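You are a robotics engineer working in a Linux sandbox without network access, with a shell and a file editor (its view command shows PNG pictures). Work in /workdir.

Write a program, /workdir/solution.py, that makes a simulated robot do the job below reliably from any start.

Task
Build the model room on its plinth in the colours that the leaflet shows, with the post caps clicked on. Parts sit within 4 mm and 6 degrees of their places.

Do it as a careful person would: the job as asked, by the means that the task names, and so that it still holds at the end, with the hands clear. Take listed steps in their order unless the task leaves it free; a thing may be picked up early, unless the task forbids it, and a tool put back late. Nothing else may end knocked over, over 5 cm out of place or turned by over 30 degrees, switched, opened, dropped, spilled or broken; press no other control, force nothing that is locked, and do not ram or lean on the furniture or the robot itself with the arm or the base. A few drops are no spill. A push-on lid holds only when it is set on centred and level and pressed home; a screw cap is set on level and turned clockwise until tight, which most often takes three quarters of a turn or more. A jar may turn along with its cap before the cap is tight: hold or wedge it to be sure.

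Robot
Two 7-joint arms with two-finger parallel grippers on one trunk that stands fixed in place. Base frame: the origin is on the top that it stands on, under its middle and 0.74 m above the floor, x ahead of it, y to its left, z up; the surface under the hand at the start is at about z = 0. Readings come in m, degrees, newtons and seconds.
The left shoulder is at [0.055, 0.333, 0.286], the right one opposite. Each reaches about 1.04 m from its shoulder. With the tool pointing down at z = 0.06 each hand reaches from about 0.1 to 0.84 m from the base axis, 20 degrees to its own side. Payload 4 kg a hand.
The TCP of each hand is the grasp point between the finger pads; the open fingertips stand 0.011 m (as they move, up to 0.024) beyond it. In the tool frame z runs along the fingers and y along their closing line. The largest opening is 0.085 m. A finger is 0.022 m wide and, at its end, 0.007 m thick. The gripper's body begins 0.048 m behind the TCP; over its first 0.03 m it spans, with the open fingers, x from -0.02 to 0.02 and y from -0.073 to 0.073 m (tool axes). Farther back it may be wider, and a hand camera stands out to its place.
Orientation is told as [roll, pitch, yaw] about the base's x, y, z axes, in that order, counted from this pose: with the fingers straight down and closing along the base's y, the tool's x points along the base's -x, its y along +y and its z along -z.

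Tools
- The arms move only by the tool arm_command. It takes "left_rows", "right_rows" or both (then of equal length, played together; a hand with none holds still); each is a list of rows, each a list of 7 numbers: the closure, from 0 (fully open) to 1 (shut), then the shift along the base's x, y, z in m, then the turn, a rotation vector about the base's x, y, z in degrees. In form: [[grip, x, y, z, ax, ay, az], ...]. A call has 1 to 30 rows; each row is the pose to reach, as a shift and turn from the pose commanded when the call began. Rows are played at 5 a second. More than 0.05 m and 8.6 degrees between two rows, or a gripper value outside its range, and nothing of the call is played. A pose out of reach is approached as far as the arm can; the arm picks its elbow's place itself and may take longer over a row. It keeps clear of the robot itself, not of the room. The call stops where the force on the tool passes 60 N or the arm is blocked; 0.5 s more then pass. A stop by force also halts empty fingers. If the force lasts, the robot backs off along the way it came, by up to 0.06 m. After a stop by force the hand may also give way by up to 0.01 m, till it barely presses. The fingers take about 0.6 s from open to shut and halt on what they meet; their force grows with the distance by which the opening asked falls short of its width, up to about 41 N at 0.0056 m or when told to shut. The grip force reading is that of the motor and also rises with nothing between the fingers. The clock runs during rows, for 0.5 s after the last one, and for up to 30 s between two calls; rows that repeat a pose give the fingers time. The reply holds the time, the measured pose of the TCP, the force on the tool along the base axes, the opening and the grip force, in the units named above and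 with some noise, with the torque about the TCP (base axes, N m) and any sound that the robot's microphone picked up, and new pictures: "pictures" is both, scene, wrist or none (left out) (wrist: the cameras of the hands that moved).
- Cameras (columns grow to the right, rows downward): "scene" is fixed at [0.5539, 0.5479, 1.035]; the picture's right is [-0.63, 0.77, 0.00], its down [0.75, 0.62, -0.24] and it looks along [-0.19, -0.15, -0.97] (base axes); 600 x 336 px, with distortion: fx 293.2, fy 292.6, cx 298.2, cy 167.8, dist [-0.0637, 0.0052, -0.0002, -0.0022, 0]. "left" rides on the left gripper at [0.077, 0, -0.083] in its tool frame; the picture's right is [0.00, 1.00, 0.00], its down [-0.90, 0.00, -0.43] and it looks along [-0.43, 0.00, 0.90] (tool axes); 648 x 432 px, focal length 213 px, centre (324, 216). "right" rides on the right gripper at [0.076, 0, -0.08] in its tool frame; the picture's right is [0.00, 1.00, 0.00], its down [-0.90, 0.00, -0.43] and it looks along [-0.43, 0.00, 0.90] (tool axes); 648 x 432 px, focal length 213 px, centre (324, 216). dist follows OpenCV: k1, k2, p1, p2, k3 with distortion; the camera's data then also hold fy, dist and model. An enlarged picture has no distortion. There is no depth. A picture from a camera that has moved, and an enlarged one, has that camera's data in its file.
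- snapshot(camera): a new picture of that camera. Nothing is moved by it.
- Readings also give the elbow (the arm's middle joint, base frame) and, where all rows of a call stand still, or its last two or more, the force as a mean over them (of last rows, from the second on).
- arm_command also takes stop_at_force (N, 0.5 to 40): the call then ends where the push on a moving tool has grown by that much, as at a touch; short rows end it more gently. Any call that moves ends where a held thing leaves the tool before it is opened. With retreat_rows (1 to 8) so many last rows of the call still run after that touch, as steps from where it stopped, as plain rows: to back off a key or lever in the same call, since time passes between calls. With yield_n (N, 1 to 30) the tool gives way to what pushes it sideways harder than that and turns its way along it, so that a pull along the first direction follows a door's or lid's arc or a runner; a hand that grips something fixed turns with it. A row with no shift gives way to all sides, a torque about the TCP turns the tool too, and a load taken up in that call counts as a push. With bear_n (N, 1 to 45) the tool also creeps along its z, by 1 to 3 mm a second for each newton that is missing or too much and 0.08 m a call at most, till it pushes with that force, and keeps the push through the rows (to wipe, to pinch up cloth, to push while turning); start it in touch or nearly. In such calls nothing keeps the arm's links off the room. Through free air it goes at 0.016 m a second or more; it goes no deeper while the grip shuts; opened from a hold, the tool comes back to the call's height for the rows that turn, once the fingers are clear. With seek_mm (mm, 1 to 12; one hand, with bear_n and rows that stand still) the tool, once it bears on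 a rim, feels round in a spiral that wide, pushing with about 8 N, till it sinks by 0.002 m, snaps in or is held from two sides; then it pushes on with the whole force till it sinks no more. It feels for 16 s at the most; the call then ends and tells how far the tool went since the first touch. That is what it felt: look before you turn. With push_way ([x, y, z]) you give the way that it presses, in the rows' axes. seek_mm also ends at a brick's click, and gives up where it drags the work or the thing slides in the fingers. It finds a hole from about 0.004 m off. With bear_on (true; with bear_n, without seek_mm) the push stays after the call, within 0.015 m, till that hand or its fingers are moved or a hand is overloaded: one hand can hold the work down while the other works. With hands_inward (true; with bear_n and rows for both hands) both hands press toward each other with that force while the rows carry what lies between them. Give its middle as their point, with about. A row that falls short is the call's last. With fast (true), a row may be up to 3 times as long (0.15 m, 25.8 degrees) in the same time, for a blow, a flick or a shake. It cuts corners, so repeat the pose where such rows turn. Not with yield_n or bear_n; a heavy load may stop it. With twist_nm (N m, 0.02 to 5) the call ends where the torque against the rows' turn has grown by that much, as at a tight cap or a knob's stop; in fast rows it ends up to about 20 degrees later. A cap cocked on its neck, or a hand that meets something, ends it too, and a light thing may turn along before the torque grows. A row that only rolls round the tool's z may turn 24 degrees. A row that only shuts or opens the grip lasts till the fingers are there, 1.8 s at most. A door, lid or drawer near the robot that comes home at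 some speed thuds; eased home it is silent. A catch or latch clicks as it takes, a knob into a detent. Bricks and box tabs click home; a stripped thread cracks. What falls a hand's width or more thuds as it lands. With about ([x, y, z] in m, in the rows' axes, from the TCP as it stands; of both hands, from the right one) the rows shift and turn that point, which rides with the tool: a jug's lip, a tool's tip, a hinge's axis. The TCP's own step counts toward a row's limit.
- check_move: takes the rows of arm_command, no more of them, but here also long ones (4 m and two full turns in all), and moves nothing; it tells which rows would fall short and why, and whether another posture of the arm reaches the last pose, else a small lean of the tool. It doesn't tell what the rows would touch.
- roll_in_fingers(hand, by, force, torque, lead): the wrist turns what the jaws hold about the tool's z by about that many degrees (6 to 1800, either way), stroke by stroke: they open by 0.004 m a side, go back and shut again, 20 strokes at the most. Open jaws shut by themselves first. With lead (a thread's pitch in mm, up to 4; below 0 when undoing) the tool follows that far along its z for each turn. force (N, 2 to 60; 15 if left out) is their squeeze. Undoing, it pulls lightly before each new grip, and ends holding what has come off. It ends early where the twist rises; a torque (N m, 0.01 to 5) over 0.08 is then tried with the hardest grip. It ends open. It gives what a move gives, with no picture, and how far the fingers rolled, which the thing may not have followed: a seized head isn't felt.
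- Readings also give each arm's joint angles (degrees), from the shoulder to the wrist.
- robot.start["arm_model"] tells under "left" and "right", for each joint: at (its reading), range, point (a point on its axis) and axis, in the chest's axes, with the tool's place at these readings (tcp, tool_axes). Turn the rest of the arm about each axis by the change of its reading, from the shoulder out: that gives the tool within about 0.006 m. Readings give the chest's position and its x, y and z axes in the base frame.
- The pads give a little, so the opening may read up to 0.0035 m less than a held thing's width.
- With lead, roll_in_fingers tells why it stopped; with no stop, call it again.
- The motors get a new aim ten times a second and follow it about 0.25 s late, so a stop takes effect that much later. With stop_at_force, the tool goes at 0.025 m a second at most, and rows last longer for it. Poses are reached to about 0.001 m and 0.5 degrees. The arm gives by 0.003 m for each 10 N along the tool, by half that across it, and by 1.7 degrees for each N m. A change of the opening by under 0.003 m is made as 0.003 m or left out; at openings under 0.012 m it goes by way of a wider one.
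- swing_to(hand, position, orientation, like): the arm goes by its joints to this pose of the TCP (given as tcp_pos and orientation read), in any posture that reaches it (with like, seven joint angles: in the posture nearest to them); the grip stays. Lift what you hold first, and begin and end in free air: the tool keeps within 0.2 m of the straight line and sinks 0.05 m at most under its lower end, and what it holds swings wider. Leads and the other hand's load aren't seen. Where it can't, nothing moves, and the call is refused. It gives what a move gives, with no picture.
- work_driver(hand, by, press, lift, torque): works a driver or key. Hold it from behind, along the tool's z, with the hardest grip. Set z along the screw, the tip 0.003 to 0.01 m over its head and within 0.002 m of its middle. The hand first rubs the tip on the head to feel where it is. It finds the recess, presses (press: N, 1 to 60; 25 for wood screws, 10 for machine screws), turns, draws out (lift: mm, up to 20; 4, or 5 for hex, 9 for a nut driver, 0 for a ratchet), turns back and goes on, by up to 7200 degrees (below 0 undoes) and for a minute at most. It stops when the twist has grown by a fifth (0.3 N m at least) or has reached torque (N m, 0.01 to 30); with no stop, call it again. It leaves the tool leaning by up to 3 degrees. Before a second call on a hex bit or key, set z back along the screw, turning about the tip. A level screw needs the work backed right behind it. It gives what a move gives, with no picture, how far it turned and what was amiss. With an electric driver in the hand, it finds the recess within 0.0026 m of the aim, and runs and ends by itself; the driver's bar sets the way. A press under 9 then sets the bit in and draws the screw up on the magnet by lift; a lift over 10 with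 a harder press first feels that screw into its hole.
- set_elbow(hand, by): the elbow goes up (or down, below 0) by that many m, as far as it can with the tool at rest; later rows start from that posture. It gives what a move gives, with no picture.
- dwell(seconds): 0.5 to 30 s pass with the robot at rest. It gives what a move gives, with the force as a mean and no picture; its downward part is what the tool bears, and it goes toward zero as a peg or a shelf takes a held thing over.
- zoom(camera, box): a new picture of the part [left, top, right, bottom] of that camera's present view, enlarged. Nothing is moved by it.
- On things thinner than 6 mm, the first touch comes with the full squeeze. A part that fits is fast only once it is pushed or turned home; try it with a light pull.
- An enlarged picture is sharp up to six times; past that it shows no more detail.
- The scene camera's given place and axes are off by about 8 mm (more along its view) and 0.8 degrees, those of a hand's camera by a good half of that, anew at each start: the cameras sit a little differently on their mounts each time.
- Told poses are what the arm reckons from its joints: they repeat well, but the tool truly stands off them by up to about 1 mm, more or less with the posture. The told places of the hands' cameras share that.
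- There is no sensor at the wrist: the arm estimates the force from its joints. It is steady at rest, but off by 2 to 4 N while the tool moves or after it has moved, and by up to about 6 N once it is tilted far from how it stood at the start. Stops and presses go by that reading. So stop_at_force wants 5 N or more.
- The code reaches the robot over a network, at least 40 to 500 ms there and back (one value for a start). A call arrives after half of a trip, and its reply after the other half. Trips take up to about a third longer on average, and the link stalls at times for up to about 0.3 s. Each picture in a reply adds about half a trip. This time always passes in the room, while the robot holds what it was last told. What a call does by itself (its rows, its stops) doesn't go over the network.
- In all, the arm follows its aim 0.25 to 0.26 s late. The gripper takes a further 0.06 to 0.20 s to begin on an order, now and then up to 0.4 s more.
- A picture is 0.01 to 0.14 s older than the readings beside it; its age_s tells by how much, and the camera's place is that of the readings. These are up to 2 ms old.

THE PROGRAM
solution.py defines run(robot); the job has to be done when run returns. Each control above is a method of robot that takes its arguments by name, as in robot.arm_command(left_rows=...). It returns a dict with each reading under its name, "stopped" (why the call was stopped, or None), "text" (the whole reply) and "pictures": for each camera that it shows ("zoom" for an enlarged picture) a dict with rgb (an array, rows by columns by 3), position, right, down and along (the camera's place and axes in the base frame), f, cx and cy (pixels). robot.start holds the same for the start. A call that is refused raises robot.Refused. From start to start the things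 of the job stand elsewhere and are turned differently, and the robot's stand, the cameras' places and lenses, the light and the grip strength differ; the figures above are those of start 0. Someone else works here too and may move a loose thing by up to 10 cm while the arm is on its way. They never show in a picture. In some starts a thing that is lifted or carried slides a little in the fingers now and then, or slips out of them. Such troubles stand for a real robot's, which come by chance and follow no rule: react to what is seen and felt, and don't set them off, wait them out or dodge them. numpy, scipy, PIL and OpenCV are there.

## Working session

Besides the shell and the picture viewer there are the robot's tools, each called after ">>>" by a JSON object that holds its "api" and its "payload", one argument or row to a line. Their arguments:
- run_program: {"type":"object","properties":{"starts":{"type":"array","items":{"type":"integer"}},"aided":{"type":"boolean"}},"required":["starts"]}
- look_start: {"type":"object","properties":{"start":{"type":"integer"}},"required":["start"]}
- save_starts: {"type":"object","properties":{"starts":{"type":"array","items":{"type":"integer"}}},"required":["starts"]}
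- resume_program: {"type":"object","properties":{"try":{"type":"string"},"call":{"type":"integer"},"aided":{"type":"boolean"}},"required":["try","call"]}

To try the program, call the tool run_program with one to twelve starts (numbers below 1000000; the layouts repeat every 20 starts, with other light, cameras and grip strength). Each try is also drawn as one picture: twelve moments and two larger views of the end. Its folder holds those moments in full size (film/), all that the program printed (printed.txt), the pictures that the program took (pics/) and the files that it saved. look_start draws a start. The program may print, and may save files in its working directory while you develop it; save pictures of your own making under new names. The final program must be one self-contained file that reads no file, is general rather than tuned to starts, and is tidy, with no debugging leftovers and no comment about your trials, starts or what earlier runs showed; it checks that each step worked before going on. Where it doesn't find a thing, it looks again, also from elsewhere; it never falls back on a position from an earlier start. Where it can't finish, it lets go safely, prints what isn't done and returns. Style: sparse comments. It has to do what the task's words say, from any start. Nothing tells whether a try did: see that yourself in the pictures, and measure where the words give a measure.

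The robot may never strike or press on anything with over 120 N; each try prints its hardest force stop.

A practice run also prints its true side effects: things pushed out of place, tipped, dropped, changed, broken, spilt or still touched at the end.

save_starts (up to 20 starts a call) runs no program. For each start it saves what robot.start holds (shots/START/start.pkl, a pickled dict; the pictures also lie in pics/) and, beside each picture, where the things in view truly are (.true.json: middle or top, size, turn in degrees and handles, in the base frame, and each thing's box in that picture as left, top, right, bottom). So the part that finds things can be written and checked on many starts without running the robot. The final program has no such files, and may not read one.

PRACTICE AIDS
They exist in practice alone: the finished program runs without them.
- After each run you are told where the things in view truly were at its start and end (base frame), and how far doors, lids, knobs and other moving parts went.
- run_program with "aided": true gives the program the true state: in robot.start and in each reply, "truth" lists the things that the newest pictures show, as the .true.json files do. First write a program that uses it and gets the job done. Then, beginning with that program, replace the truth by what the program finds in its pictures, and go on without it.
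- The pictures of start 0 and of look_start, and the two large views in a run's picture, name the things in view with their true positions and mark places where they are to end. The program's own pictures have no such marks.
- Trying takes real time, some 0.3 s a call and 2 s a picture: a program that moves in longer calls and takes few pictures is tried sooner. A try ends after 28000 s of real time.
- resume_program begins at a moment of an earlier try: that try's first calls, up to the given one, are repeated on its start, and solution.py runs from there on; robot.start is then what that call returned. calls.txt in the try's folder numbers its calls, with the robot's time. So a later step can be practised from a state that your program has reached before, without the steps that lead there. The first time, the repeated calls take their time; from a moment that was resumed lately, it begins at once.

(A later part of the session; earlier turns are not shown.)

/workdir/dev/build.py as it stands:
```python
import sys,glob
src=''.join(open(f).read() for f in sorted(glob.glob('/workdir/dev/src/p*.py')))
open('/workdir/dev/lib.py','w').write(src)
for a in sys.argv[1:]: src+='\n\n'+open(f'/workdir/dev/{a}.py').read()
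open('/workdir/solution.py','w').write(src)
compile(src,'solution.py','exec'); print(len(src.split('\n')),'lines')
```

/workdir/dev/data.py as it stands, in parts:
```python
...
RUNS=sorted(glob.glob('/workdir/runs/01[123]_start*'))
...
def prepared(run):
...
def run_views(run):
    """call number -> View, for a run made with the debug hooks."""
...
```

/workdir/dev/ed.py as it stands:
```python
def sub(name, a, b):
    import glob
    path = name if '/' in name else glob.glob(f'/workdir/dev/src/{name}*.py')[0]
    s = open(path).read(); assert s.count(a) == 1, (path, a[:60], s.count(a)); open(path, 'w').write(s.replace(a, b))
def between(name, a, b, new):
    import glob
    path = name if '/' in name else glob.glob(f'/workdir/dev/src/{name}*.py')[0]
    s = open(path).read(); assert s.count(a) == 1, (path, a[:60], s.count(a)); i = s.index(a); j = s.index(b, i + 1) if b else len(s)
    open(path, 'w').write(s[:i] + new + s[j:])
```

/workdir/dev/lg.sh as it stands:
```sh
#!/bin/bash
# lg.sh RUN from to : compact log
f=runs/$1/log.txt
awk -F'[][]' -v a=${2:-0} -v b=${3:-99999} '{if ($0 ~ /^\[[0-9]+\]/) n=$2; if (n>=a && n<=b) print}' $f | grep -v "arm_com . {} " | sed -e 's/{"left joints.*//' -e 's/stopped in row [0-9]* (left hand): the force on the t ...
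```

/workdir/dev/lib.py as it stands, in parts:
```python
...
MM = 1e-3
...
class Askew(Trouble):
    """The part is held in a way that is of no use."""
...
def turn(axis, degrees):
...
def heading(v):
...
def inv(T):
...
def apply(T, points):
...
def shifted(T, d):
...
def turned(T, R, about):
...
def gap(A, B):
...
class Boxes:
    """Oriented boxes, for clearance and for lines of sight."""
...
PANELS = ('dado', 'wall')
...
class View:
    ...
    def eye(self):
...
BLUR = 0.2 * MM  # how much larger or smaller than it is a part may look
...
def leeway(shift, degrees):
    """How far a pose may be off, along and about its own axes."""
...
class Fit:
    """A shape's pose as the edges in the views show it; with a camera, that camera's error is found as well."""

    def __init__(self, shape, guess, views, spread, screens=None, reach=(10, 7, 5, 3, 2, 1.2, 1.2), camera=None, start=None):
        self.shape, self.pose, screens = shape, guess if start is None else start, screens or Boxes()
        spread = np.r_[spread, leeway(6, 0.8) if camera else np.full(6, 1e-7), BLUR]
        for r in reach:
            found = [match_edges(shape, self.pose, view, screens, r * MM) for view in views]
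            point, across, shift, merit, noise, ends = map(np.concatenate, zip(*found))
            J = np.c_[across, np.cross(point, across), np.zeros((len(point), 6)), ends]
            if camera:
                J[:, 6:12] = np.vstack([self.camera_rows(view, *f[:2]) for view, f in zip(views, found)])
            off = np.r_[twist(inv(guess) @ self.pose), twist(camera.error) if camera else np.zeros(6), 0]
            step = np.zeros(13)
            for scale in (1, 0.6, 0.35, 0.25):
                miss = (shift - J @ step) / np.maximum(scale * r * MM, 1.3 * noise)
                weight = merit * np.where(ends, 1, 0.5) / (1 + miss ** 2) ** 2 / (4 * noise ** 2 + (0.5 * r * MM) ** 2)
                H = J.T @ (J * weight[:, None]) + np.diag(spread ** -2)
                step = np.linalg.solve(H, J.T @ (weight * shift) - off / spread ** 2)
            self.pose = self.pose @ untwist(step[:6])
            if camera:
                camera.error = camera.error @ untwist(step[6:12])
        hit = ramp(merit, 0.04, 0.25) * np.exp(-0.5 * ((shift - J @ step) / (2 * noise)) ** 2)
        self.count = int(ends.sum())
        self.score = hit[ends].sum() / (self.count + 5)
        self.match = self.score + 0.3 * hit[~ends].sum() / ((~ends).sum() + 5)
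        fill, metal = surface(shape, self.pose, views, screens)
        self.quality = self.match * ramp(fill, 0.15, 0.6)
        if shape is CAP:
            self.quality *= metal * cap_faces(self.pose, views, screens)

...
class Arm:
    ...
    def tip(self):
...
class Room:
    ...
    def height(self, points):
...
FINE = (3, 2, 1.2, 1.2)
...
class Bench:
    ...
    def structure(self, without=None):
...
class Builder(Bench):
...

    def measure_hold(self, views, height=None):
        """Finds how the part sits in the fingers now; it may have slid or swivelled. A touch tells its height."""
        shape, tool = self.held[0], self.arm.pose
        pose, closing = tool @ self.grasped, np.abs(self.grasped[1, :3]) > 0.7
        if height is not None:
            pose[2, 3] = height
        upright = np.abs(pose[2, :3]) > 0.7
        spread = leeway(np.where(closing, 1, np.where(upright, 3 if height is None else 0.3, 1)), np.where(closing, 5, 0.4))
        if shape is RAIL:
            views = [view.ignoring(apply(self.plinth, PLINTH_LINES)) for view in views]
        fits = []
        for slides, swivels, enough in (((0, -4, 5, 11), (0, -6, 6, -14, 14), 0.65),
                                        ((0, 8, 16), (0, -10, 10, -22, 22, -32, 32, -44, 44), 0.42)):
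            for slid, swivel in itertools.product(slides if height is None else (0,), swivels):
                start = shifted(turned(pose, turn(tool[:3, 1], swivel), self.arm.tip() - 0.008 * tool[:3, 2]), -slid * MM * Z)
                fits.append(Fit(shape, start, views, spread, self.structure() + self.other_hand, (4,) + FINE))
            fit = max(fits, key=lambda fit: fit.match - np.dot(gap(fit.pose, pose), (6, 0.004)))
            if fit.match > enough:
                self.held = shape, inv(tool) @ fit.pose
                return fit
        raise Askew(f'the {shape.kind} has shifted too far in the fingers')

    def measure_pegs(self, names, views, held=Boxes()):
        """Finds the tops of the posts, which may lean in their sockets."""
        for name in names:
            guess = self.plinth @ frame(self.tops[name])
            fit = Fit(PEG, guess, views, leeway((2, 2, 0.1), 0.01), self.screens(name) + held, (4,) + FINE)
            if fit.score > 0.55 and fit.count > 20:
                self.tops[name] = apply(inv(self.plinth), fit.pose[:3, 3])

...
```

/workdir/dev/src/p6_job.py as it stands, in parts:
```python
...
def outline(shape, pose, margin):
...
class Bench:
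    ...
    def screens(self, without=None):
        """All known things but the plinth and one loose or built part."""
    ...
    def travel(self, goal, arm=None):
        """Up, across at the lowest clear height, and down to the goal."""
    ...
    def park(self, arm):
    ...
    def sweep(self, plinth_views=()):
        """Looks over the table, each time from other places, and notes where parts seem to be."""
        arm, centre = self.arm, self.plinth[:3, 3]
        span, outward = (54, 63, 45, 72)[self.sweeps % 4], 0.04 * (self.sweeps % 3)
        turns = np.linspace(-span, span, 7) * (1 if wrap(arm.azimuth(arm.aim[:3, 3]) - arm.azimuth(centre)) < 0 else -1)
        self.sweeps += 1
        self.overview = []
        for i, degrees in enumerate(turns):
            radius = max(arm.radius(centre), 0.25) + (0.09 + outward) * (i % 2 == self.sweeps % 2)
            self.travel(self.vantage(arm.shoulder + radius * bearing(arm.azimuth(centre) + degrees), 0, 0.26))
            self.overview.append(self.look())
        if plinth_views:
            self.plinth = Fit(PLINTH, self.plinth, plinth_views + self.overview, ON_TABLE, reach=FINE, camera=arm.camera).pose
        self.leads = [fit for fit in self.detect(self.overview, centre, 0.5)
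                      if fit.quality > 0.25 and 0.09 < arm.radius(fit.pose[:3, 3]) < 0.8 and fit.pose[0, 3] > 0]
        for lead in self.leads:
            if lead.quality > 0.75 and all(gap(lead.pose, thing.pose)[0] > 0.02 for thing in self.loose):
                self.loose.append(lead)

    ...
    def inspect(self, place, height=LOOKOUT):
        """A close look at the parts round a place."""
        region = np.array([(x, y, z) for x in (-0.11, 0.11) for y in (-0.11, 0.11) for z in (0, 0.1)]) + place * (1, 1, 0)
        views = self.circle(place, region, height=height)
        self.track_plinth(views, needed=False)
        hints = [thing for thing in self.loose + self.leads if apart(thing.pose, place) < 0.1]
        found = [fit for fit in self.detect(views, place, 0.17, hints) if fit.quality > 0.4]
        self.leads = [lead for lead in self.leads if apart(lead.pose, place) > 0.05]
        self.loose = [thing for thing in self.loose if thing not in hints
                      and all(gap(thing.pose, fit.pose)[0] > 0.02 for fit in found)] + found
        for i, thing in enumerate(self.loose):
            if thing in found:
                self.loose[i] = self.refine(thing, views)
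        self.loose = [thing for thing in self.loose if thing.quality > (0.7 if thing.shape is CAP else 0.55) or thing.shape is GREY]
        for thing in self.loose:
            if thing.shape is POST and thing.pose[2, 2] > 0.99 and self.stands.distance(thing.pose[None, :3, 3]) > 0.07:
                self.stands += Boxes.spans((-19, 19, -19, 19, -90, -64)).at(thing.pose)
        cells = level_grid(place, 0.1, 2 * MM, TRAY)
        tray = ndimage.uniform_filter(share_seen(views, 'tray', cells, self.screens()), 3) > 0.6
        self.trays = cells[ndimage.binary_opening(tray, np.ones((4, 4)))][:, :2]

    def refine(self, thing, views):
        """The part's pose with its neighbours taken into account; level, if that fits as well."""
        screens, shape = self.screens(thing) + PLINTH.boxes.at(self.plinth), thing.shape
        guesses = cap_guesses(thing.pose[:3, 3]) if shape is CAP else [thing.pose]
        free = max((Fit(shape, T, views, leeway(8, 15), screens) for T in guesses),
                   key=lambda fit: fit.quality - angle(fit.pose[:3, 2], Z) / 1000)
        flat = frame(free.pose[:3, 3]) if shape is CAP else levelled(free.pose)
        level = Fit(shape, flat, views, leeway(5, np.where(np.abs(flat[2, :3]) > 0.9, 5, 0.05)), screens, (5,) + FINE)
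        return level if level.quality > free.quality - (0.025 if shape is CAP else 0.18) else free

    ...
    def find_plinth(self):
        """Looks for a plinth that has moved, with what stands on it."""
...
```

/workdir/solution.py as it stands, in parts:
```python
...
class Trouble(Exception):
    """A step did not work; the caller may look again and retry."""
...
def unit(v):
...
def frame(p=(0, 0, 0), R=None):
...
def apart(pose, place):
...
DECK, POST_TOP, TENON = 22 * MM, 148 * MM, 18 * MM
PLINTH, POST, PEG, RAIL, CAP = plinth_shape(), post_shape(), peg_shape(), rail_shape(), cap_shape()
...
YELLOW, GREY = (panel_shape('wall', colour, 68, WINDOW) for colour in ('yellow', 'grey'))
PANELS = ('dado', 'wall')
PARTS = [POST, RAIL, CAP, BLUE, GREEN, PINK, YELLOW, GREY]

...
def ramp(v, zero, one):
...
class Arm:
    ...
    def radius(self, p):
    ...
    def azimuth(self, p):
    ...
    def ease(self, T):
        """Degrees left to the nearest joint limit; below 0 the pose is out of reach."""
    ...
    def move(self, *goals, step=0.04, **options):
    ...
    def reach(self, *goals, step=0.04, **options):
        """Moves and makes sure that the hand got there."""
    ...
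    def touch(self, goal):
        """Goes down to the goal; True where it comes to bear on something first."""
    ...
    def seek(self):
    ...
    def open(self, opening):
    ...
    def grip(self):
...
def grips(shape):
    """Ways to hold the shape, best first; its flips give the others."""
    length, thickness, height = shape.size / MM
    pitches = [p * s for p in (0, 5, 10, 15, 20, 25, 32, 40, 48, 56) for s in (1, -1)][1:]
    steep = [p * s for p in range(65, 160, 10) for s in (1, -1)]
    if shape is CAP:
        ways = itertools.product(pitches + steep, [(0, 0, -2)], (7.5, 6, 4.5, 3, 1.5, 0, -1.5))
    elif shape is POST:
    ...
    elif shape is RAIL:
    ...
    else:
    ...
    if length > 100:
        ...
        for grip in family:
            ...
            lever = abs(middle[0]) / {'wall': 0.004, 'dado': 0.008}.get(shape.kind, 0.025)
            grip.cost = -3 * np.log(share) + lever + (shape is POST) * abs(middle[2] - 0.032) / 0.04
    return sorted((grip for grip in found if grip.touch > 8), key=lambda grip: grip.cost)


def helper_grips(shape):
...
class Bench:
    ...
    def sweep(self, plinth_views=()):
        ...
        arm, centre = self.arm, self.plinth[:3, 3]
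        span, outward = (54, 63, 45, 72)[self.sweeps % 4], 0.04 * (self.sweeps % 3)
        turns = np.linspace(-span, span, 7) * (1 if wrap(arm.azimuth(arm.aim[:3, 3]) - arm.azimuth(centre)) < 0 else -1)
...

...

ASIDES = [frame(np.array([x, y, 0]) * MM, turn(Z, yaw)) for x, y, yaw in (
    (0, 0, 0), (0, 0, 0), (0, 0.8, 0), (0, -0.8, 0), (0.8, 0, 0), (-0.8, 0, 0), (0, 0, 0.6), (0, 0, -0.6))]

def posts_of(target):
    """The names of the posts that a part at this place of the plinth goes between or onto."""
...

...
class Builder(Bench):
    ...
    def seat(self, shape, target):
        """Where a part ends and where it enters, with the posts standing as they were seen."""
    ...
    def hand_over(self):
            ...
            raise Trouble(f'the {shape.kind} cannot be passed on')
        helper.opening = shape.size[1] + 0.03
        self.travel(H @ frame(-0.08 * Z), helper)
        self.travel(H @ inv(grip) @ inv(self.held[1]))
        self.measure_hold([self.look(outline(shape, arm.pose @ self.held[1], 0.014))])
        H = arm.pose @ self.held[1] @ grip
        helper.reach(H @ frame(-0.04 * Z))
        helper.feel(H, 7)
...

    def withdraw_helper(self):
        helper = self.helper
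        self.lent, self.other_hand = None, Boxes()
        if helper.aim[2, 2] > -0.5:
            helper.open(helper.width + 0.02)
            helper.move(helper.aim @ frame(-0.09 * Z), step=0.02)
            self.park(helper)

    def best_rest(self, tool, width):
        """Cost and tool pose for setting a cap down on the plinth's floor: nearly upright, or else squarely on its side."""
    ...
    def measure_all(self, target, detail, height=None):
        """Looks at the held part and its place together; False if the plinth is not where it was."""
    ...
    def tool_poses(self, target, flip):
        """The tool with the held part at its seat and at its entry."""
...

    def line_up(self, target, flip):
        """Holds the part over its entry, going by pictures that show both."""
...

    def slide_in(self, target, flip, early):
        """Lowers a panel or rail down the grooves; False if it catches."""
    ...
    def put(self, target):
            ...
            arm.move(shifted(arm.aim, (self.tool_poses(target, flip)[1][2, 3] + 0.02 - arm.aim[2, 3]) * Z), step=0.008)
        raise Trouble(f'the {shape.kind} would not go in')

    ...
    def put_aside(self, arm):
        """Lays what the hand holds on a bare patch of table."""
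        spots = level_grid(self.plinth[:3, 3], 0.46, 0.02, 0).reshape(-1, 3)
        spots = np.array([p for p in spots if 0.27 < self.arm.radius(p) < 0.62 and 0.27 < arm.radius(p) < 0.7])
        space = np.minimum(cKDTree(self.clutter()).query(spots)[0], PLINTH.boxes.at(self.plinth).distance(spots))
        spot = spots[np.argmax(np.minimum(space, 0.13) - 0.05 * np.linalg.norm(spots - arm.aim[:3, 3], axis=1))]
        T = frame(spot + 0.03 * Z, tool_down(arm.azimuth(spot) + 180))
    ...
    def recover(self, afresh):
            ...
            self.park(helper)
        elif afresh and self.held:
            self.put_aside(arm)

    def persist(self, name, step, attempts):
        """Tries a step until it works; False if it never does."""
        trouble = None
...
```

```bash
cd /workdir && dev/lg.sh 024_start19 255 305 170 | grep -v "^  *[a-z]*/\|inspect"; awk -F'[][]' '$2>=262 && $2<=281' runs/024_start19/moves.txt | cut -c1-100; cd dev; python3 - <<'EOF'
from data import *
V=run_views('024_start19')
for n in (264,267,277,290,302):
    if n in V:
        print(n,[(t['name'][:8],np.round(np.array(t['centre'])*1e3).tolist(),t['yaw'],t['tilt']) for t in V[n].m['truth'] if t['name'] in('grooved post','model plinth')], np.round(V[n].m['plinth'][:3,3]*1e3,1),round(heading(V[n].m['plinth'][:3,0]),1))
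EOF
```

```text
[259]  pick -> w0.012
[264]  measure_hold -> rail/whi q0.83 s0.63 n92 (406.1,368.9,200.2)y97.9t0.6 true(406,369,200)y-82t0 hold(-15.0,0.2,21.0)(0.2,0.4,0.1)
[264]  measure_pegs -> (-72.2,72.0) (71.7,71.7)
[267]  measure_hold -> rail/whi q0.77 s0.57 n93 (406.4,368.4,175.4)y97.4t0.2 true(407,369,175)y-83t1 hold(-15.1,0.3,20.9)(0.2,0.4,0.1)
[267]  measure_pegs -> (-72.2,72.0) (71.9,71.7)
[270]  slide_in -> False tcp(409.6,353.6,172.1) seat(409.4,353.6,91.6) (0,) true(408,369,152)y-82t3
[274]  measure_hold -> rail/whi q0.79 s0.59 n90 (406.5,368.8,199.5)y97.8t0.7 true(407,369,200)y-82t2 hold(-15.0,0.5,20.8)(0.2,-0.4,0.2)
[274]  measure_pegs -> (-72.2,72.0) (71.8,71.7)
[277]  measure_hold -> rail/whi q0.76 s0.56 n92 (406.6,367.8,174.5)y97.3t0.6 true(407,368,175)y-83t1 hold(-15.1,0.5,20.7)(0.2,-0.2,0.2)
[277]  measure_pegs -> (-72.2,72.0) (71.8,71.9)
[280]  slide_in -> False tcp(410.0,354.1,172.0) seat(409.3,353.8,91.5) (0,) true(408,370,152)y-82t3
[284]  measure_hold -> rail/whi q0.78 s0.59 n90 (406.9,368.7,200.0)y97.8t3.2 true(407,369,200)y-82t2 hold(-15.2,0.5,20.0)(0.2,-3.4,0.0)
[284]  measure_pegs -> (-72.2,72.0) (71.8,71.7)
[287]  measure_hold -> rail/whi q0.75 s0.55 n86 (407.0,368.4,173.2)y97.3t2.9 true(407,369,174)y-83t1 hold(-15.1,0.3,20.4)(0.2,-0.8,0.2)
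[287]  measure_pegs -> (-72.2,72.0) (71.9,71.8)
[290]  measure_hold -> rail/whi q0.77 s0.57 n88 (406.1,368.3,174.7)y97.3t0.5 true(406,369,175)y-83t1 hold(-15.0,0.2,20.8)(0.2,-0.7,0.1)
[290]  measure_pegs -> (-72.2,72.0) (71.8,71.9)
[295]  slide_in -> False tcp(407.9,354.2,159.7) seat(408.1,353.7,91.8) (0,) true(406,369,143)y-82t11
[299]  measure_hold -> rail/whi q0.74 s0.63 n86 (406.6,369.0,203.2)y97.8t6.4 true(407,369,203)y-82t10 hold(-15.0,0.5,16.4)(0.2,-7.4,0.1)
[299]  measure_pegs -> (-72.2,72.0) (71.7,71.8)
[302]  measure_hold -> rail/whi q0.66 s0.55 n90 (406.4,369.0,171.5)y97.7t0.8 true(407,369,174)y-82t4 hold(-15.5,0.6,18.9)(0.2,-6.7,0.2)
[302]  measure_pegs -> (-72.2,72.0) (71.9,71.8)
[262] arm l  (408.4,354.2,221.3) F (-0.4,0.9,-0.4) w 0.012  
[265] arm l  (408.8,353.3,196.1) F (-1.6,0.6,0.6) w 0.012  
[268] arm l  (409.3,353.9,191.1) F (-1.8,0.2,0.2) w 0.012  
[269] arm l stop=9 (409.2,354.0,186.4) F (-1.2,0.0,-0.2) w 0.012  
[270] arm l stop=9 (409.6,353.6,172.1) F (-0.9,-0.1,4.1) w 0.012  
[271] arm l  (409.2,354.1,195.2) F (-1.3,0.2,-0.9) w 0.012  
[272] arm l  (409.1,353.9,220.3) F (-0.8,0.6,-1.2) w 0.012  
[275] arm l  (409.2,353.2,195.4) F (-1.1,0.1,0.3) w 0.012  
[278] arm l  (409.0,354.6,191.5) F (-0.7,-0.3,0.1) w 0.012  
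[279] arm l stop=9 (409.7,353.4,186.5) F (-0.4,0.0,0.4) w 0.012  
[280] arm l stop=9 (410.0,354.1,172.0) F (-0.2,-0.7,4.2) w 0.012  
[281] arm l  (409.7,354.1,195.2) F (-1.3,0.4,-1.4) w 0.012  
264 [('model pl', [336.0, 359.0, 11.0], -82.0, 0), ('grooved ', [397.0, 440.0, 80.0], 97.0, 0), ('grooved ', [255.0, 421.0, 80.0], 98.0, 0), ('grooved ', [417.0, 297.0, 80.0], -82.0, 0)] [335.4 358.9  -0. ] -82.2
267 [('model pl', [336.0, 359.0, 11.0], -82.0, 0), ('grooved ', [397.0, 440.0, 80.0], 97.0, 0), ('grooved ', [255.0, 421.0, 80.0], 98.0, 0), ('grooved ', [417.0, 297.0, 80.0], -82.0, 0)] [ 3.355e+02  3.587e+02 -1.000e-01] -82.3
277 [('model pl', [336.0, 359.0, 11.0], -82.0, 0), ('grooved ', [397.0, 440.0, 80.0], 97.0, 0), ('grooved ', [255.0, 421.0, 80.0], 98.0, 0), ('grooved ', [417.0, 297.0, 80.0], -82.0, 0)] [ 3.354e+02  3.588e+02 -3.000e-01] -82.3
290 [('model pl', [336.0, 359.0, 11.0], -82.0, 0), ('grooved ', [397.0, 440.0, 80.0], 97.0, 0), ('grooved ', [255.0, 421.0, 80.0], 98.0, 0), ('grooved ', [417.0, 297.0, 80.0], -82.0, 0)] [ 3.353e+02  3.589e+02 -1.000e-01] -82.2
302 [('model pl', [336.0, 359.0, 11.0], -82.0, 0), ('grooved ', [397.0, 440.0, 80.0], 97.0, 0), ('grooved ', [255.0, 421.0, 80.0], 98.0, 0), ('grooved ', [417.0, 297.0, 80.0], -82.0, 0)] [ 3.353e+02  3.587e+02 -1.000e-01] -82.3
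```

```bash
cd /workdir/dev && grep -n "start=" src/*.py; python3 - <<'EOF'
from ed import *
sub('p3','''camera=None, start=None):
        self.shape, self.pose, screens = shape, guess if start is None else start, screens or Boxes()
        spread = np.r_[spread, leeway(6, 0.8) if camera else np.full(6, 1e-7), BLUR]
''','''camera=None, pivot=0 * Z):
        self.shape, self.pose, screens = shape, guess, screens or Boxes()
        prior = np.eye(13)
        prior[:3, 3:6] = np.cross(np.eye(3), pivot).T
        prior /= np.r_[spread, leeway(6, 0.8) if camera else np.full(6, 1e-7), BLUR][:, None]
        prior = prior.T @ prior
''')
sub('p3','''                H = J.T @ (J * weight[:, None]) + np.diag(spread ** -2)
                step = np.linalg.solve(H, J.T @ (weight * shift) - off / spread ** 2)
''','''                step = np.linalg.solve(J.T @ (J * weight[:, None]) + prior, J.T @ (weight * shift) - prior @ off)
''')
between('p7','    def measure_hold(self','    def measure_pegs','''    def measure_hold(self, views, height=None):
        """Finds how the part sits in the fingers now; it may have slid or swivelled. A touch tells its height."""
        shape, tool = self.held[0], self.arm.pose
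        pose, closing = tool @ self.grasped, np.abs(self.grasped[1, :3]) > 0.7
        if height is not None:
            pose[2, 3] = height
        upright, pads = np.abs(pose[2, :3]) > 0.7, self.arm.tip() - 0.011 * tool[:3, 2]
        spread = leeway(np.where(closing, 1, np.where(upright, 1.5 if height is None else 0.3, 0.7)), np.where(closing, 4, 0.4))
        fits = []
        for slides, swivels, enough in (((0, 4, 8, 13), (0, -5, 5, -12, 12), 0.65),
                                        ((0, 8, 16), (0, -10, 10, -22, 22, -32, 32, -44, 44), 0.42)):
            for slid, swivel in itertools.product(slides if height is None else (0,), swivels):
                start = turned(shifted(pose, -slid * MM * Z), turn(tool[:3, 1], swivel), pads)
                fits.append(Fit(shape, start, views, spread, self.structure() + self.other_hand, (4,) + FINE,
                                pivot=apply(inv(start), pads)))
            fit = max(fits, key=lambda fit: fit.match - np.dot(gap(fit.pose, pose), (6, 0.004)))
            if fit.match > (0.8 if shape.kind in PANELS else enough):
                self.held = shape, inv(tool) @ fit.pose
                return fit
        raise Askew(f'the {shape.kind} has shifted too far in the fingers')

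''')
EOF
cd .. && python3 dev/build.py && cp dev/sol_024.py solution.py && cd dev && python3 -c "
from lib import *
p=np.array([1.,2,3]); w=np.array([.1,-.3,.2]); print(np.cross(np.eye(3),p).T@w, np.cross(w,p))"; (for k in wall dado; do python3 t22.py $k $(cd ../runs; ls -d 024_start*) | tail -14; done > /tmp/a.txt &  for k in rail cap; do python3 t22.py $k $(cd ../runs; ls -d 024_start*) | tail -8; done > /tmp/b.txt; wait); cat /tmp/a.txt /tmp/b.txt
```

```text
src/p3_vision.py:246:    def __init__(self, shape, guess, views, spread, screens=None, reach=(10, 7, 5, 3, 2, 1.2, 1.2), camera=None, start=None):
1970 lines
[-1.3 -0.1  0.5] [-1.3 -0.1  0.5]
024_start0 369 pink m0.90 n148 [-1.2  0.9 -0.6] tilt 6.0 true 9
024_start0 388 pink m0.85 n142 [ 0.3 -0.  -0.9] tilt 0.9 true 3
024_start6 350 pink m0.93 n176 [-0.6  0.2  1.5] tilt 4.0 true 6
024_start6 372 pink m0.92 n166 [-2.7  1.3 -4.2] tilt 1.1 true 5
024_start6 403 pink m1.00 n168 [-1.8  0.2 -4. ] tilt 3.1 true 8
024_start6 506 yellow m1.00 n176 [-1.   0.8  1.2] tilt 1.7 true 4
024_start6 563 yellow m1.16 n172 [-1.4  0.7  1.1] tilt 1.0 true 0
86 rms [0.59 0.62 0.9  0.98 1.06] mean [-0.22  0.33  0.11 -0.09  1.06] minmatch 0.85
46 rms [0.49 0.59 0.53 0.56 1.14] mean [ 0.12 -0.07 -0.18 -0.03  1.14] minmatch 0.88
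024_start7 217 white m0.70 n172 [1.2 0.7 0.4] tilt 7.8 true 10
024_start9 234 white m0.98 n168 [-1.6 -1.4  1.5] tilt 0.6 true 1
69 rms [0.55 0.52 0.79 0.69 0.97] mean [0.04 0.02 0.24 0.   0.96] minmatch 0.67
024_start12 379 gold m1.13 n68 [ 1.5  0.3 -1.8] tilt 0.9 true 0
024_start12 459 gold m1.03 n64 [ 2.  -0.2 -3.7] tilt 2.1 true 0
024_start16 487 gold m1.03 n88 [ 1.7  0.2 -0.5] tilt 0.3 true 2
024_start19 411 gold m1.10 n68 [ 2.1 -0.5 -2.1] tilt 2.2 true 0
024_start7 454 gold m1.03 n64 [ 1.4 -0.9 -1.2] tilt 0.6 true 0
024_start8 417 gold m1.01 n88 [ 1.7 -0.8  0.1] tilt 1.1 true 0
024_start9 431 gold m1.07 n84 [ 1.7 -0.1 -2.4] tilt 1.4 true 1
35 rms [0.94 0.42 1.2  0.98 1.07] mean [ 0.58 -0.08 -0.8   0.56  1.07] minmatch 0.93
```

```bash
cd /workdir/dev && python3 t32.py 12:379 12:459 19:411 9:431 7:454 8:417 16:487; grep -h "measure_hold -> cap" ../runs/024_start{12,19,9}/log.txt | sed -e 's/measure_hold -> //' | cut -c1-130; grep -h "press_home" ../runs/024_start{9,12}/log.txt | tail -12
```

```text
12:379 m1.02 [ 1.6  0.4 -2.2] tilt 2.3 true 0 hold [-0.1 -0.4 21.7] grasped [-0.1  0.4 20.8] true [ 1.6 -0.9 19.6]
12:459 m0.86 [ 2.1  0.  -4. ] tilt 1.8 true 0 hold [-0.8 -0.4 16.6] grasped [-0.1  0.5 18.6] true [ 1.4 -0.4 12.7]
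19:411 m1.00 [ 2.2 -0.5 -2.1] tilt 2.2 true 0 hold [-0.4 -0.1 22.7] grasped [-0.6 -0.3 21.4] true [ 1.9  0.4 20.7]
9:431 m0.98 [ 0.7 -0.2 -0.8] tilt 0.6 true 1 hold [-0.3 -1.3 18.8] grasped [ 0.  -0.  18.9] true [ 0.5 -1.1 18. ]
7:454 m0.94 [ 1.4 -0.8 -1.2] tilt 0.3 true 0 hold [-0.1  0.1 19.7] grasped [-0.4  0.5 19.1] true [ 1.3  0.8 18.5]
8:417 m0.89 [ 1.7 -0.8 -0.1] tilt 0.7 true 0 hold [-0.9  0.2 22.1] grasped [-0.6  0.2 22.5] true [ 0.6  1.  21.3]
16:487 m0.89 [ 1.6  0.2 -0.5] tilt 0.5 true 2 hold [-1.1 -0.2 16.6] grasped [-0.6  0.1 17.3] true [ 0.2 -0.4 15.5]
[379]  cap/gol q1.14 s0.91 n68 (305.6,247.8,192.3)y176.7t1.5 true(307,248,194)y-63t0 hold(0.2,-0.5,21.3)(-0.2,-1.6,-0.2)
[417]  cap/gol q1.02 s0.81 n64 (314.0,390.7,192.0)y-93.3t0.5 true(314,391,193)y-169t0 hold(0.1,-0.2,20.6)(-0.1,-0.6,0.1)
[459]  cap/gol q1.08 s0.85 n64 (449.9,239.3,195.9)y177.0t1.6 true(451,239,198)y-78t0 hold(0.3,-0.7,14.8)(0.1,-1.5,-0.1)
[411]  cap/gol q1.11 s0.87 n64 (398.4,440.2,191.9)y-172.2t1.6 true(400,440,193)y1t0 hold(0.3,-0.1,21.8)(-0.0,-1.6,0.2)
[450]  cap/gol q1.10 s0.89 n66 (415.9,297.4,191.7)y-82.4t1.4 true(416,298,193)y151t0 hold(0.0,-0.2,21.9)(0.1,-1.4,-0.0)
[488]  cap/gol q1.10 s0.89 n68 (253.8,421.5,192.2)y-171.9t1.2 true(255,422,194)y110t0 hold(-0.7,0.4,20.4)(-0.0,3.9,-0.0)
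[395]  cap/gol q0.97 s0.75 n88 (418.9,233.1,191.3)y167.3t0.8 true(419,233,192)y-14t0 hold(0.1,-1.4,21.1)(-0.3,-0.8,0.0)
[431]  cap/gol q1.06 s0.83 n88 (278.2,262.4,192.1)y167.4t0.8 true(279,262,193)y-136t1 hold(-0.4,-1.3,18.9)(-0.1,-0.9,-0.1)
[467]  cap/gol q1.11 s0.91 n68 (450.9,369.7,192.5)y77.4t1.1 true(450,370,193)y33t0 hold(-0.4,-0.5,19.3)(-0.2,-0.9,-0.2)
[165]  press_home -> 0.4 clicks0 true(435,303,43)y-103t0
[416]  press_home -> 0.6 clicks1 true(419,232,157)y-15t0
[452]  press_home -> 0.3 clicks1 true(278,264,157)y-137t0
[496]  press_home -> 0.7 clicks1 true(451,372,158)y33t0
[168]  press_home -> -0.7 clicks0 true(378,243,43)y177t0
[210]  press_home -> -0.5 clicks0 true(310,319,43)y87t0
[401]  press_home -> -0.3 clicks1 true(306,247,157)y-63t0
[443]  press_home -> 0.1 clicks1 true(314,391,158)y-169t0
[483]  press_home -> -0.6 clicks1 true(449,239,157)y-79t0
```

View /workdir/dev/a.png

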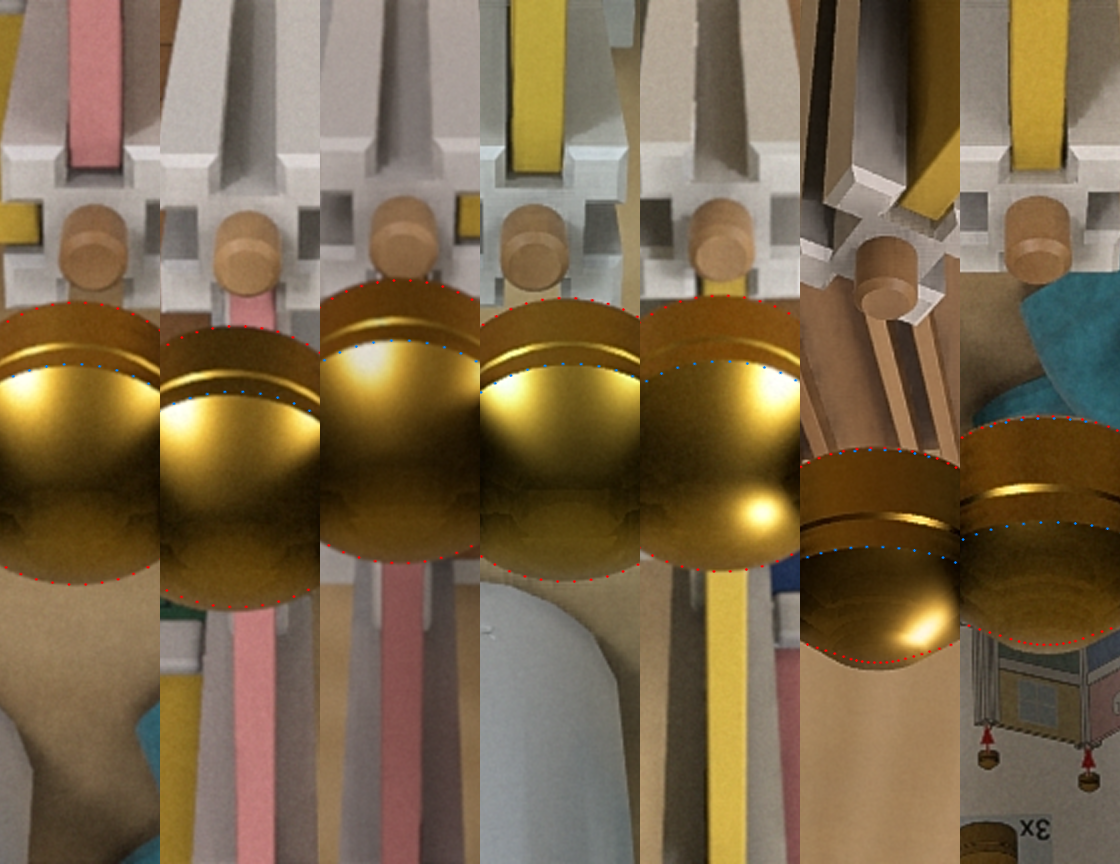

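```bash
cd /workdir/dev && python3 - <<'EOF'
from ed import *
sub('p7','''        spread = leeway(np.where(closing, 1, np.where(upright, 1.5 if height is None else 0.3, 0.7)), np.where(closing, 4, 0.4))
''','''        slack = 0.7 if shape.kind in GROOVED else 1.5
        spread = leeway(np.where(closing, 1, np.where(upright, 2 * slack if height is None else 0.3, slack)), np.where(closing, 4, 0.4))
''')
sub('p2',"PANELS = ('dado', 'wall')\n","PANELS, GROOVED = ('dado', 'wall'), ('dado', 'wall', 'rail')\n")
EOF
cd .. && python3 dev/build.py && cp dev/sol_024.py solution.py && cd dev && (python3 t22.py cap $(cd ../runs; ls -d 024_start*) | tail -8 > /tmp/a.txt &  python3 t22.py post $(cd ../runs; ls -d 024_start*) | tail -12 > /tmp/b.txt; wait); cat /tmp/a.txt /tmp/b.txt; dev/lg.sh 2>/dev/null; cd ..; dev/lg.sh 024_start6 0 200 170 | grep -B3 -A3 "plant -> False"
```

```text
1971 lines
024_start12 459 gold m1.06 n64 [ 1.6 -0.2 -3. ] tilt 1.6 true 0
024_start16 487 gold m1.02 n88 [ 1.7  0.2 -0.5] tilt 0.4 true 2
024_start19 411 gold m1.10 n66 [ 1.7 -0.4 -1.4] tilt 1.4 true 0
024_start9 431 gold m1.08 n84 [ 1.7 -0.1 -2.3] tilt 1.5 true 1
35 rms [0.89 0.42 1.17 0.91 1.07] mean [ 0.64 -0.08 -0.89  0.52  1.07] minmatch 0.95
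024_start10 42 white m0.83 n130 [ 0.4 -0.6 -4.3] tilt 1.0 true 0
024_start6 48 white m0.67 n129 [ 1.9  0.8 -4.8] tilt 4.6 true 1
024_start6 76 white m0.72 n123 [  1.2   0.5 -15.4] tilt 1.9 true 2
024_start7 40 white m0.75 n139 [ 1.1  0.6 -6.4] tilt 2.2 true 1
78 rms [0.55 0.55 2.08 0.53 0.8 ] mean [-0.11  0.   -0.29  0.28  0.8 ] minmatch 0.58
[44]  pick -> w0.0221
[48]  measure_hold -> post/whi q0.67 s0.56 n120 (417.5,261.5,118.1)y-115.0t1.7 true(417,262,123)y65t1 hold(0.3,0.3,48.5)(-0.0,-1.7,-0.1)
[53]   measure_hold -> post/whi q0.50 s0.37 n70 (414.9,258.3,103.0)y-115.2t5.3 true(415,259,93)y65t3 hold(0.7,0.8,33.8)(-0.3,3.5,-0.1)
[55]  plant -> False tcp(415.1,264.0,128.8) seat(416.0,263.2,119.0) () true(415,263,85)y64t1
[59]  measure_hold -> post/whi q0.75 s0.60 n126 (418.1,260.7,114.7)y154.9t0.8 true(417,262,114)y-25t0 hold(3.0,0.5,41.7)(-0.2,2.7,-0.1)
[62]  measure_hold -> post/whi q0.76 s0.63 n130 (413.3,263.0,123.0)y154.5t0.2 true(412,264,122)y-26t0 hold(2.9,0.5,42.0)(-0.2,2.6,-0.1)
[67]   measure_hold -> post/whi q0.53 s0.42 n87 (410.0,264.9,103.0)y154.2t2.6 true(409,266,103)y-26t0 hold(3.3,0.5,43.4)(-0.3,5.4,-0.1)
[69]  plant -> False tcp(413.4,261.9,145.4) seat(413.6,263.5,128.6) () true(412,264,103)y-26t3
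[73]  measure_hold -> post/whi q0.76 s0.63 n132 (411.4,261.0,117.4)y-116.0t5.1 true(411,262,124)y64t3 hold(1.1,0.5,49.9)(-0.1,0.4,-0.1)
[76]  measure_hold -> post/whi q0.73 s0.62 n124 (413.0,262.8,115.6)y-115.6t2.1 true(413,264,130)y64t2 hold(0.7,0.7,56.8)(-0.2,-1.4,-0.1)
[81]   measure_hold -> post/whi q0.63 s0.46 n89 (412.4,259.7,103.0)y-115.5t3.9 true(412,261,103)y64t4 hold(1.0,0.7,42.1)(-0.2,2.5,-0.1)
```

```bash
cd /workdir/dev && python3 - <<'EOF'
from ed import *
between('p7','ASIDES = [','def posts_of','''ASIDES = [frame(np.array([x, y, 0]) * MM) for x, y in ((0, 0), (0, 0), (0, 0.6), (0, -0.6), (0.8, 0), (-0.8, 0))]


''')
between('p7','    def line_up(self','    def slide_in','''    def hover(self, target, flip):
        """Where the held part waits to go in: a panel or rail over the floor, against which its ends show well."""
        entry, shape = self.tool_poses(target, flip)[1], self.held[0]
        if shape.kind not in GROOVED:
            return shifted(entry, (0.028 if shape is CAP else 0.02) * Z)
        inward = self.plinth[:3, :3] @ unit(target[:3, 3] * (-1, -1, 0))
        options = [shifted(entry, 0.028 * Z + aside * inward) for aside in (0.045, 0.03, 0)]
        return max(options, key=lambda T: self.arm.ease(T) > 2)

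    def line_up(self, target, flip):
        """Holds the part ready to go in, going by pictures that show both it and its entry."""
        arm, shape = self.arm, self.held[0]
        for _ in range(6):
            self.travel(self.hover(target, flip))
            seen = np.vstack([outline(shape, T, 0.014) for T in (arm.pose @ self.held[1], self.seat(shape, target)[1])])
            if shape.kind in GROOVED:
                ahead = (seen - arm.pose[:3, 3]) @ unit(arm.pose[:3, 0] * (1, 1, 0))
                seen = seen[ahead > np.median(ahead)]
            if not self.measure_all(target, seen):
                self.find_plinth()
                continue
            distance, degrees = gap(self.hover(target, flip), arm.pose)
            if distance < 8 * MM and degrees < 2.5:
                return
        raise Trouble(f'the {shape.kind} could not be lined up')

    def plant(self, target, flip):
        """Stands the post beside its socket, where it can be measured best, and feels it in from there."""
        arm = self.arm
        entry = self.tool_poses(target, flip)[1]
        beside = shifted(entry, -4 * MM * unit(entry[:3, 0] * (1, 1, 0)))
        arm.reach(shifted(beside, 0.014 * Z))
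        if not arm.touch(shifted(beside, -0.03 * Z)):
            return False
        rim = (self.seat(POST, target)[1] @ flip @ inv(self.grasped))[2, 3]
        if arm.pose[2, 3] > rim - 5 * MM:
            rim, foot = arm.pose[2, 3], self.plinth @ shifted(target, (DECK + 0.01 - target[2, 3]) * Z)
            if not self.measure_all(target, outline(CAP, foot, 0.012), target[2, 3] + TENON):
                return False
            entry = self.tool_poses(target, flip)[1]
            arm.move(shifted(arm.aim, 0.009 * Z), shifted(entry, 0.006 * Z), shifted(entry, 0.002 * Z), step=0.004)
        arm.seek()
        return rim - arm.pose[2, 3] > 0.009

''')
sub('p7',"raise Trouble(f'the {shape.kind} would not go in')","raise Askew(f'the {shape.kind} would not go in')")
sub('p7','''        helper.opening = shape.size[1] + 0.03
        self.travel(H @ frame(-0.08 * Z), helper)
        self.travel(H @ inv(grip) @ inv(self.held[1]))
''','''        self.travel(H @ inv(grip) @ inv(self.held[1]))
        helper.opening = shape.size[1] + 0.03
        self.travel(H @ frame(-0.1 * Z), helper)
''')
between('p7','    def withdraw_helper','    def best_rest','''    def withdraw_helper(self):
        helper = self.helper
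        self.lent, self.other_hand = None, Boxes()
        if helper.aim[2, 2] > -0.5:
            helper.open(helper.width + 0.02)
            helper.move(helper.aim @ frame(-0.09 * Z), step=0.02)
        self.park(helper)

''')
sub('p7','''        spots = np.array([p for p in spots if 0.27 < self.arm.radius(p) < 0.62 and 0.27 < arm.radius(p) < 0.7])
''','''        spots = np.array([p for p in spots if 0.27 < self.arm.radius(p) < 0.62 and 0.27 < arm.radius(p) < 0.7
                          and min(other.radius(p) for other in (self.arm, self.helper) if other is not arm) > 0.42])
''')
sub('p7','''        elif afresh and self.held:
            self.put_aside(arm)
''','''        elif afresh and self.held:
            self.put_aside(arm)
        if afresh and any(apart(thing.pose, self.plinth[:3, 3]) < 0.14 for thing in self.loose):
            self.inspect(self.plinth[:3, 3])
''')
sub('p6','''            if lead.quality > 0.75 and all(''','''            if lead.quality > 0.75 and self.rests(lead) and all(''')
sub('p6','''        self.loose = [thing for thing in self.loose if thing.quality > (0.7 if thing.shape is CAP else 0.55) or thing.shape is GREY]
''','''        self.loose = [thing for thing in self.loose
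                      if thing.quality > {CAP: 0.7, GREY: 0}.get(thing.shape, 0.55) and self.rests(thing)]
''')
sub('p6','''    def refine(self, thing, views):''','''    def rests(self, thing):
        """Whether there is anything that could bear the part up; if not, it was only seen by mistake."""
        points = apply(thing.pose, thing.shape.skin)
        return points[:, 2].min() < 0.034 or self.screens(thing).distance(points).min() < 3 * MM

    def refine(self, thing, views):''')
sub('p6','''                      if fit.quality > 0.25 and 0.09 < arm.radius(fit.pose[:3, 3]) < 0.8 and fit.pose[0, 3] > 0]''',
'''                      if fit.quality > 0.25 and 0.09 < arm.radius(fit.pose[:3, 3]) < 0.8 and fit.pose[0, 3] > 0
                      and apart(self.helper.aim, fit.pose[:3, 3]) > 0.2]''')
sub('p5','''            grip.cost = -3 * np.log(share) + lever + (shape is POST) * abs(middle[2] - 0.032) / 0.04
''','''            grip.cost = -3 * np.log(share) + lever + (shape is POST) * abs(middle[2] - 0.032) / 0.04
            if shape.kind == 'wall':  # a swivel shows only while the camera sees the wall's end face
                grip.cost += 2 * ramp(abs(apply(grip.tool, np.array([77, 0, -83]) * MM)[0]) - length / 2 * MM, 0.025, 0.01)
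''')
EOF
sed -n '/def park/,/def spot/p' src/p6_job.py; cd .. && python3 dev/build.py && cp dev/sol_024.py solution.py && cd dev; python3 - <<'EOF'
from data import *
for r in RUNS:
    d=prepared(r); a=d['arm']; p=d['plinth'][:3,3]; print(d['name'],a.side[0],round(a.azimuth(p)),round(a.radius(p),2),end=' | ')
EOF
(python3 t15.py 200 201 202 205 206 208 209 210 > /tmp/a.txt & python3 t15.py 211 212 213 214 215 216 218 219 > /tmp/b.txt; wait); echo; cat /tmp/a.txt /tmp/b.txt | sed -e 's/p[0-9.]*p0 p[0-9.]*p0 p[0-9.]*p0//' -e 's/\[[^]]*back[^]]*\]//g' | cut -c1-150
```

```text
    def park(self, arm):
        yaw = np.clip(-arm.posture(arm.aim)[2], -120, 120)
        self.travel(frame(arm.shoulder * (1, 1, 0) + (0.3, 0, 0.33), tool_down(180 + yaw)), arm)

    def spot_plinth(self):
1995 lines
1 l 23 0.2 | 200 l 2 0.25 | 202 l 3 0.31 | 205 l 1 0.25 | 206 l 6 0.26 | 208 l 6 0.29 | 209 l 1 0.27 | 210 r -1 0.33 | 211 l 0 0.34 | 212 l 9 0.27 | 213 l 2 0.28 | 214 l 7 0.34 | 215 l 4 0.2 | 201 l 23 0.2 | 216 l 7 0.23 | 218 l 16 0.18 | 219 l 5 0.26 | 
200 [ 69. -12.]  d3.4p5(3s) d6.8p0 r1.0p5 r0.2p0 w1.9p10 w1.9p10 c0.8p0 c1.4p5 c0.3p0
201 [111. -26.] p2.6p20 p1.2p10 p0.3p0 d2.7p0 d7.2p0 r2.7p20 r2.5p20 w1.9p10 w1.9p10 c5.2p32 c3.7p20 c1.7p11
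202 [18.  4.]  d3.5p0 d6.9p0 r1.0p0 rTURN1.0p0(3s) w1.9p10 w1.9p10 c0.8p0 c0.2p0 c1.1p0
205 [ 32. -11.] p0.0p0 p0.7p5 p0.0p0 d2.7p0 d7.1p0 r0.2p0 r0.3p0 w1.9p10 w1.9p10 c0.8p0 c0.5p0 c0.2p0
206 [62. -6.] p0.0p0 p0.7p5 p0.0p0 d2.7p0 d6.9p0 r0.2p0 r0.3p0 w1.9p10 w1.9p10 c0.8p0 c0.4p0 c0.2p0
208 [0. 0.]  d2.7p0 d6.4p0(3s) r0.2p0 r0.2p0 w1.9p10 w1.9p10 c0.8p0 c0.2p0 c1.0p0
209 [ 34. -17.] p0.0p0 p0.7p5 p0.0p0 d2.7p0 d7.0p0 r0.2p0 r0.3p0 w1.9p10 w1.9p10 c1.2p0 c1.2p0 c0.2p0
210 [0. 0.]  d3.2p0 d7.1p0 r1.6p0(3s) r0.2p0 w1.9p10 w1.9p10 c0.8p0 c0.2p0 c0.3p0
211 [0. 0.]  d2.7p0 d6.9p0 r0.2p0 rTURN1.0p0(3s) w1.9p10 w1.9p10 c2.7p1 c0.4p0 c0.3p0
212 [ 45. -64.]  d2.7p0 d8.2p0(3s) r0.2p0 r1.6p0(3s) w1.9p10 w2.3p10 c0.8p0 c0.3p0 c1.3p0
213 [42.  2.]  d2.7p0 d7.8p0 r0.6p0 rTURN1.0p0(3s) w1.9p10 w2.0p10 c0.8p0 c1.1p0 c0.2p0
214 [0. 0.]  d2.7p0 d7.2p0 r1.6p5 r0.5p0 w1.9p10 w1.9p10 c0.8p0 cTURN[7.6 tilt31 pitch54]12.7p2 c0.2p0
215 [121. -16.]  d3.5p5 d6.9p0 r1.0p0 r0.3p0 w1.9p10 w2.0p10 c0.9p0 c0.2p0 c1.6p5
216 [ 51. -28.] p0.0p0 p0.8p5 p0.0p0 d2.7p0 d7.2p0 r0.2p0 rTURN1.0p0(4s) w1.9p10 w1.9p10 cTURN[13.1 tilt89 pitch46]14.4p10(4s) c0.5p0 c1.8p8
218 [154. -34.]  d2.7p0 d7.7p0 r0.6p0 r1.0p0 w1.9p10 w2.0p10 c1.9p5 c1.3p2 c0.3p0
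219 [29.  7.] p0.0p0 p0.0p0 p0.7p5 d2.8p0 d6.9p0 r1.2p0 r0.3p0 w1.9p10 w1.9p10 c0.8p0 c1.5p5 c0.5p0
```

```bash
cd /workdir/dev && python3 - <<'EOF'
from ed import *
sub('p6','(54, 63, 45, 72)[self.sweeps % 4]','(54, 63, 45, 59)[self.sweeps % 4]')
EOF
cd .. && python3 dev/build.py debug && cp solution.py dev/sol_025.py && python3 -m pyflakes solution.py 2>/dev/null | head
```

```text
2126 lines
```

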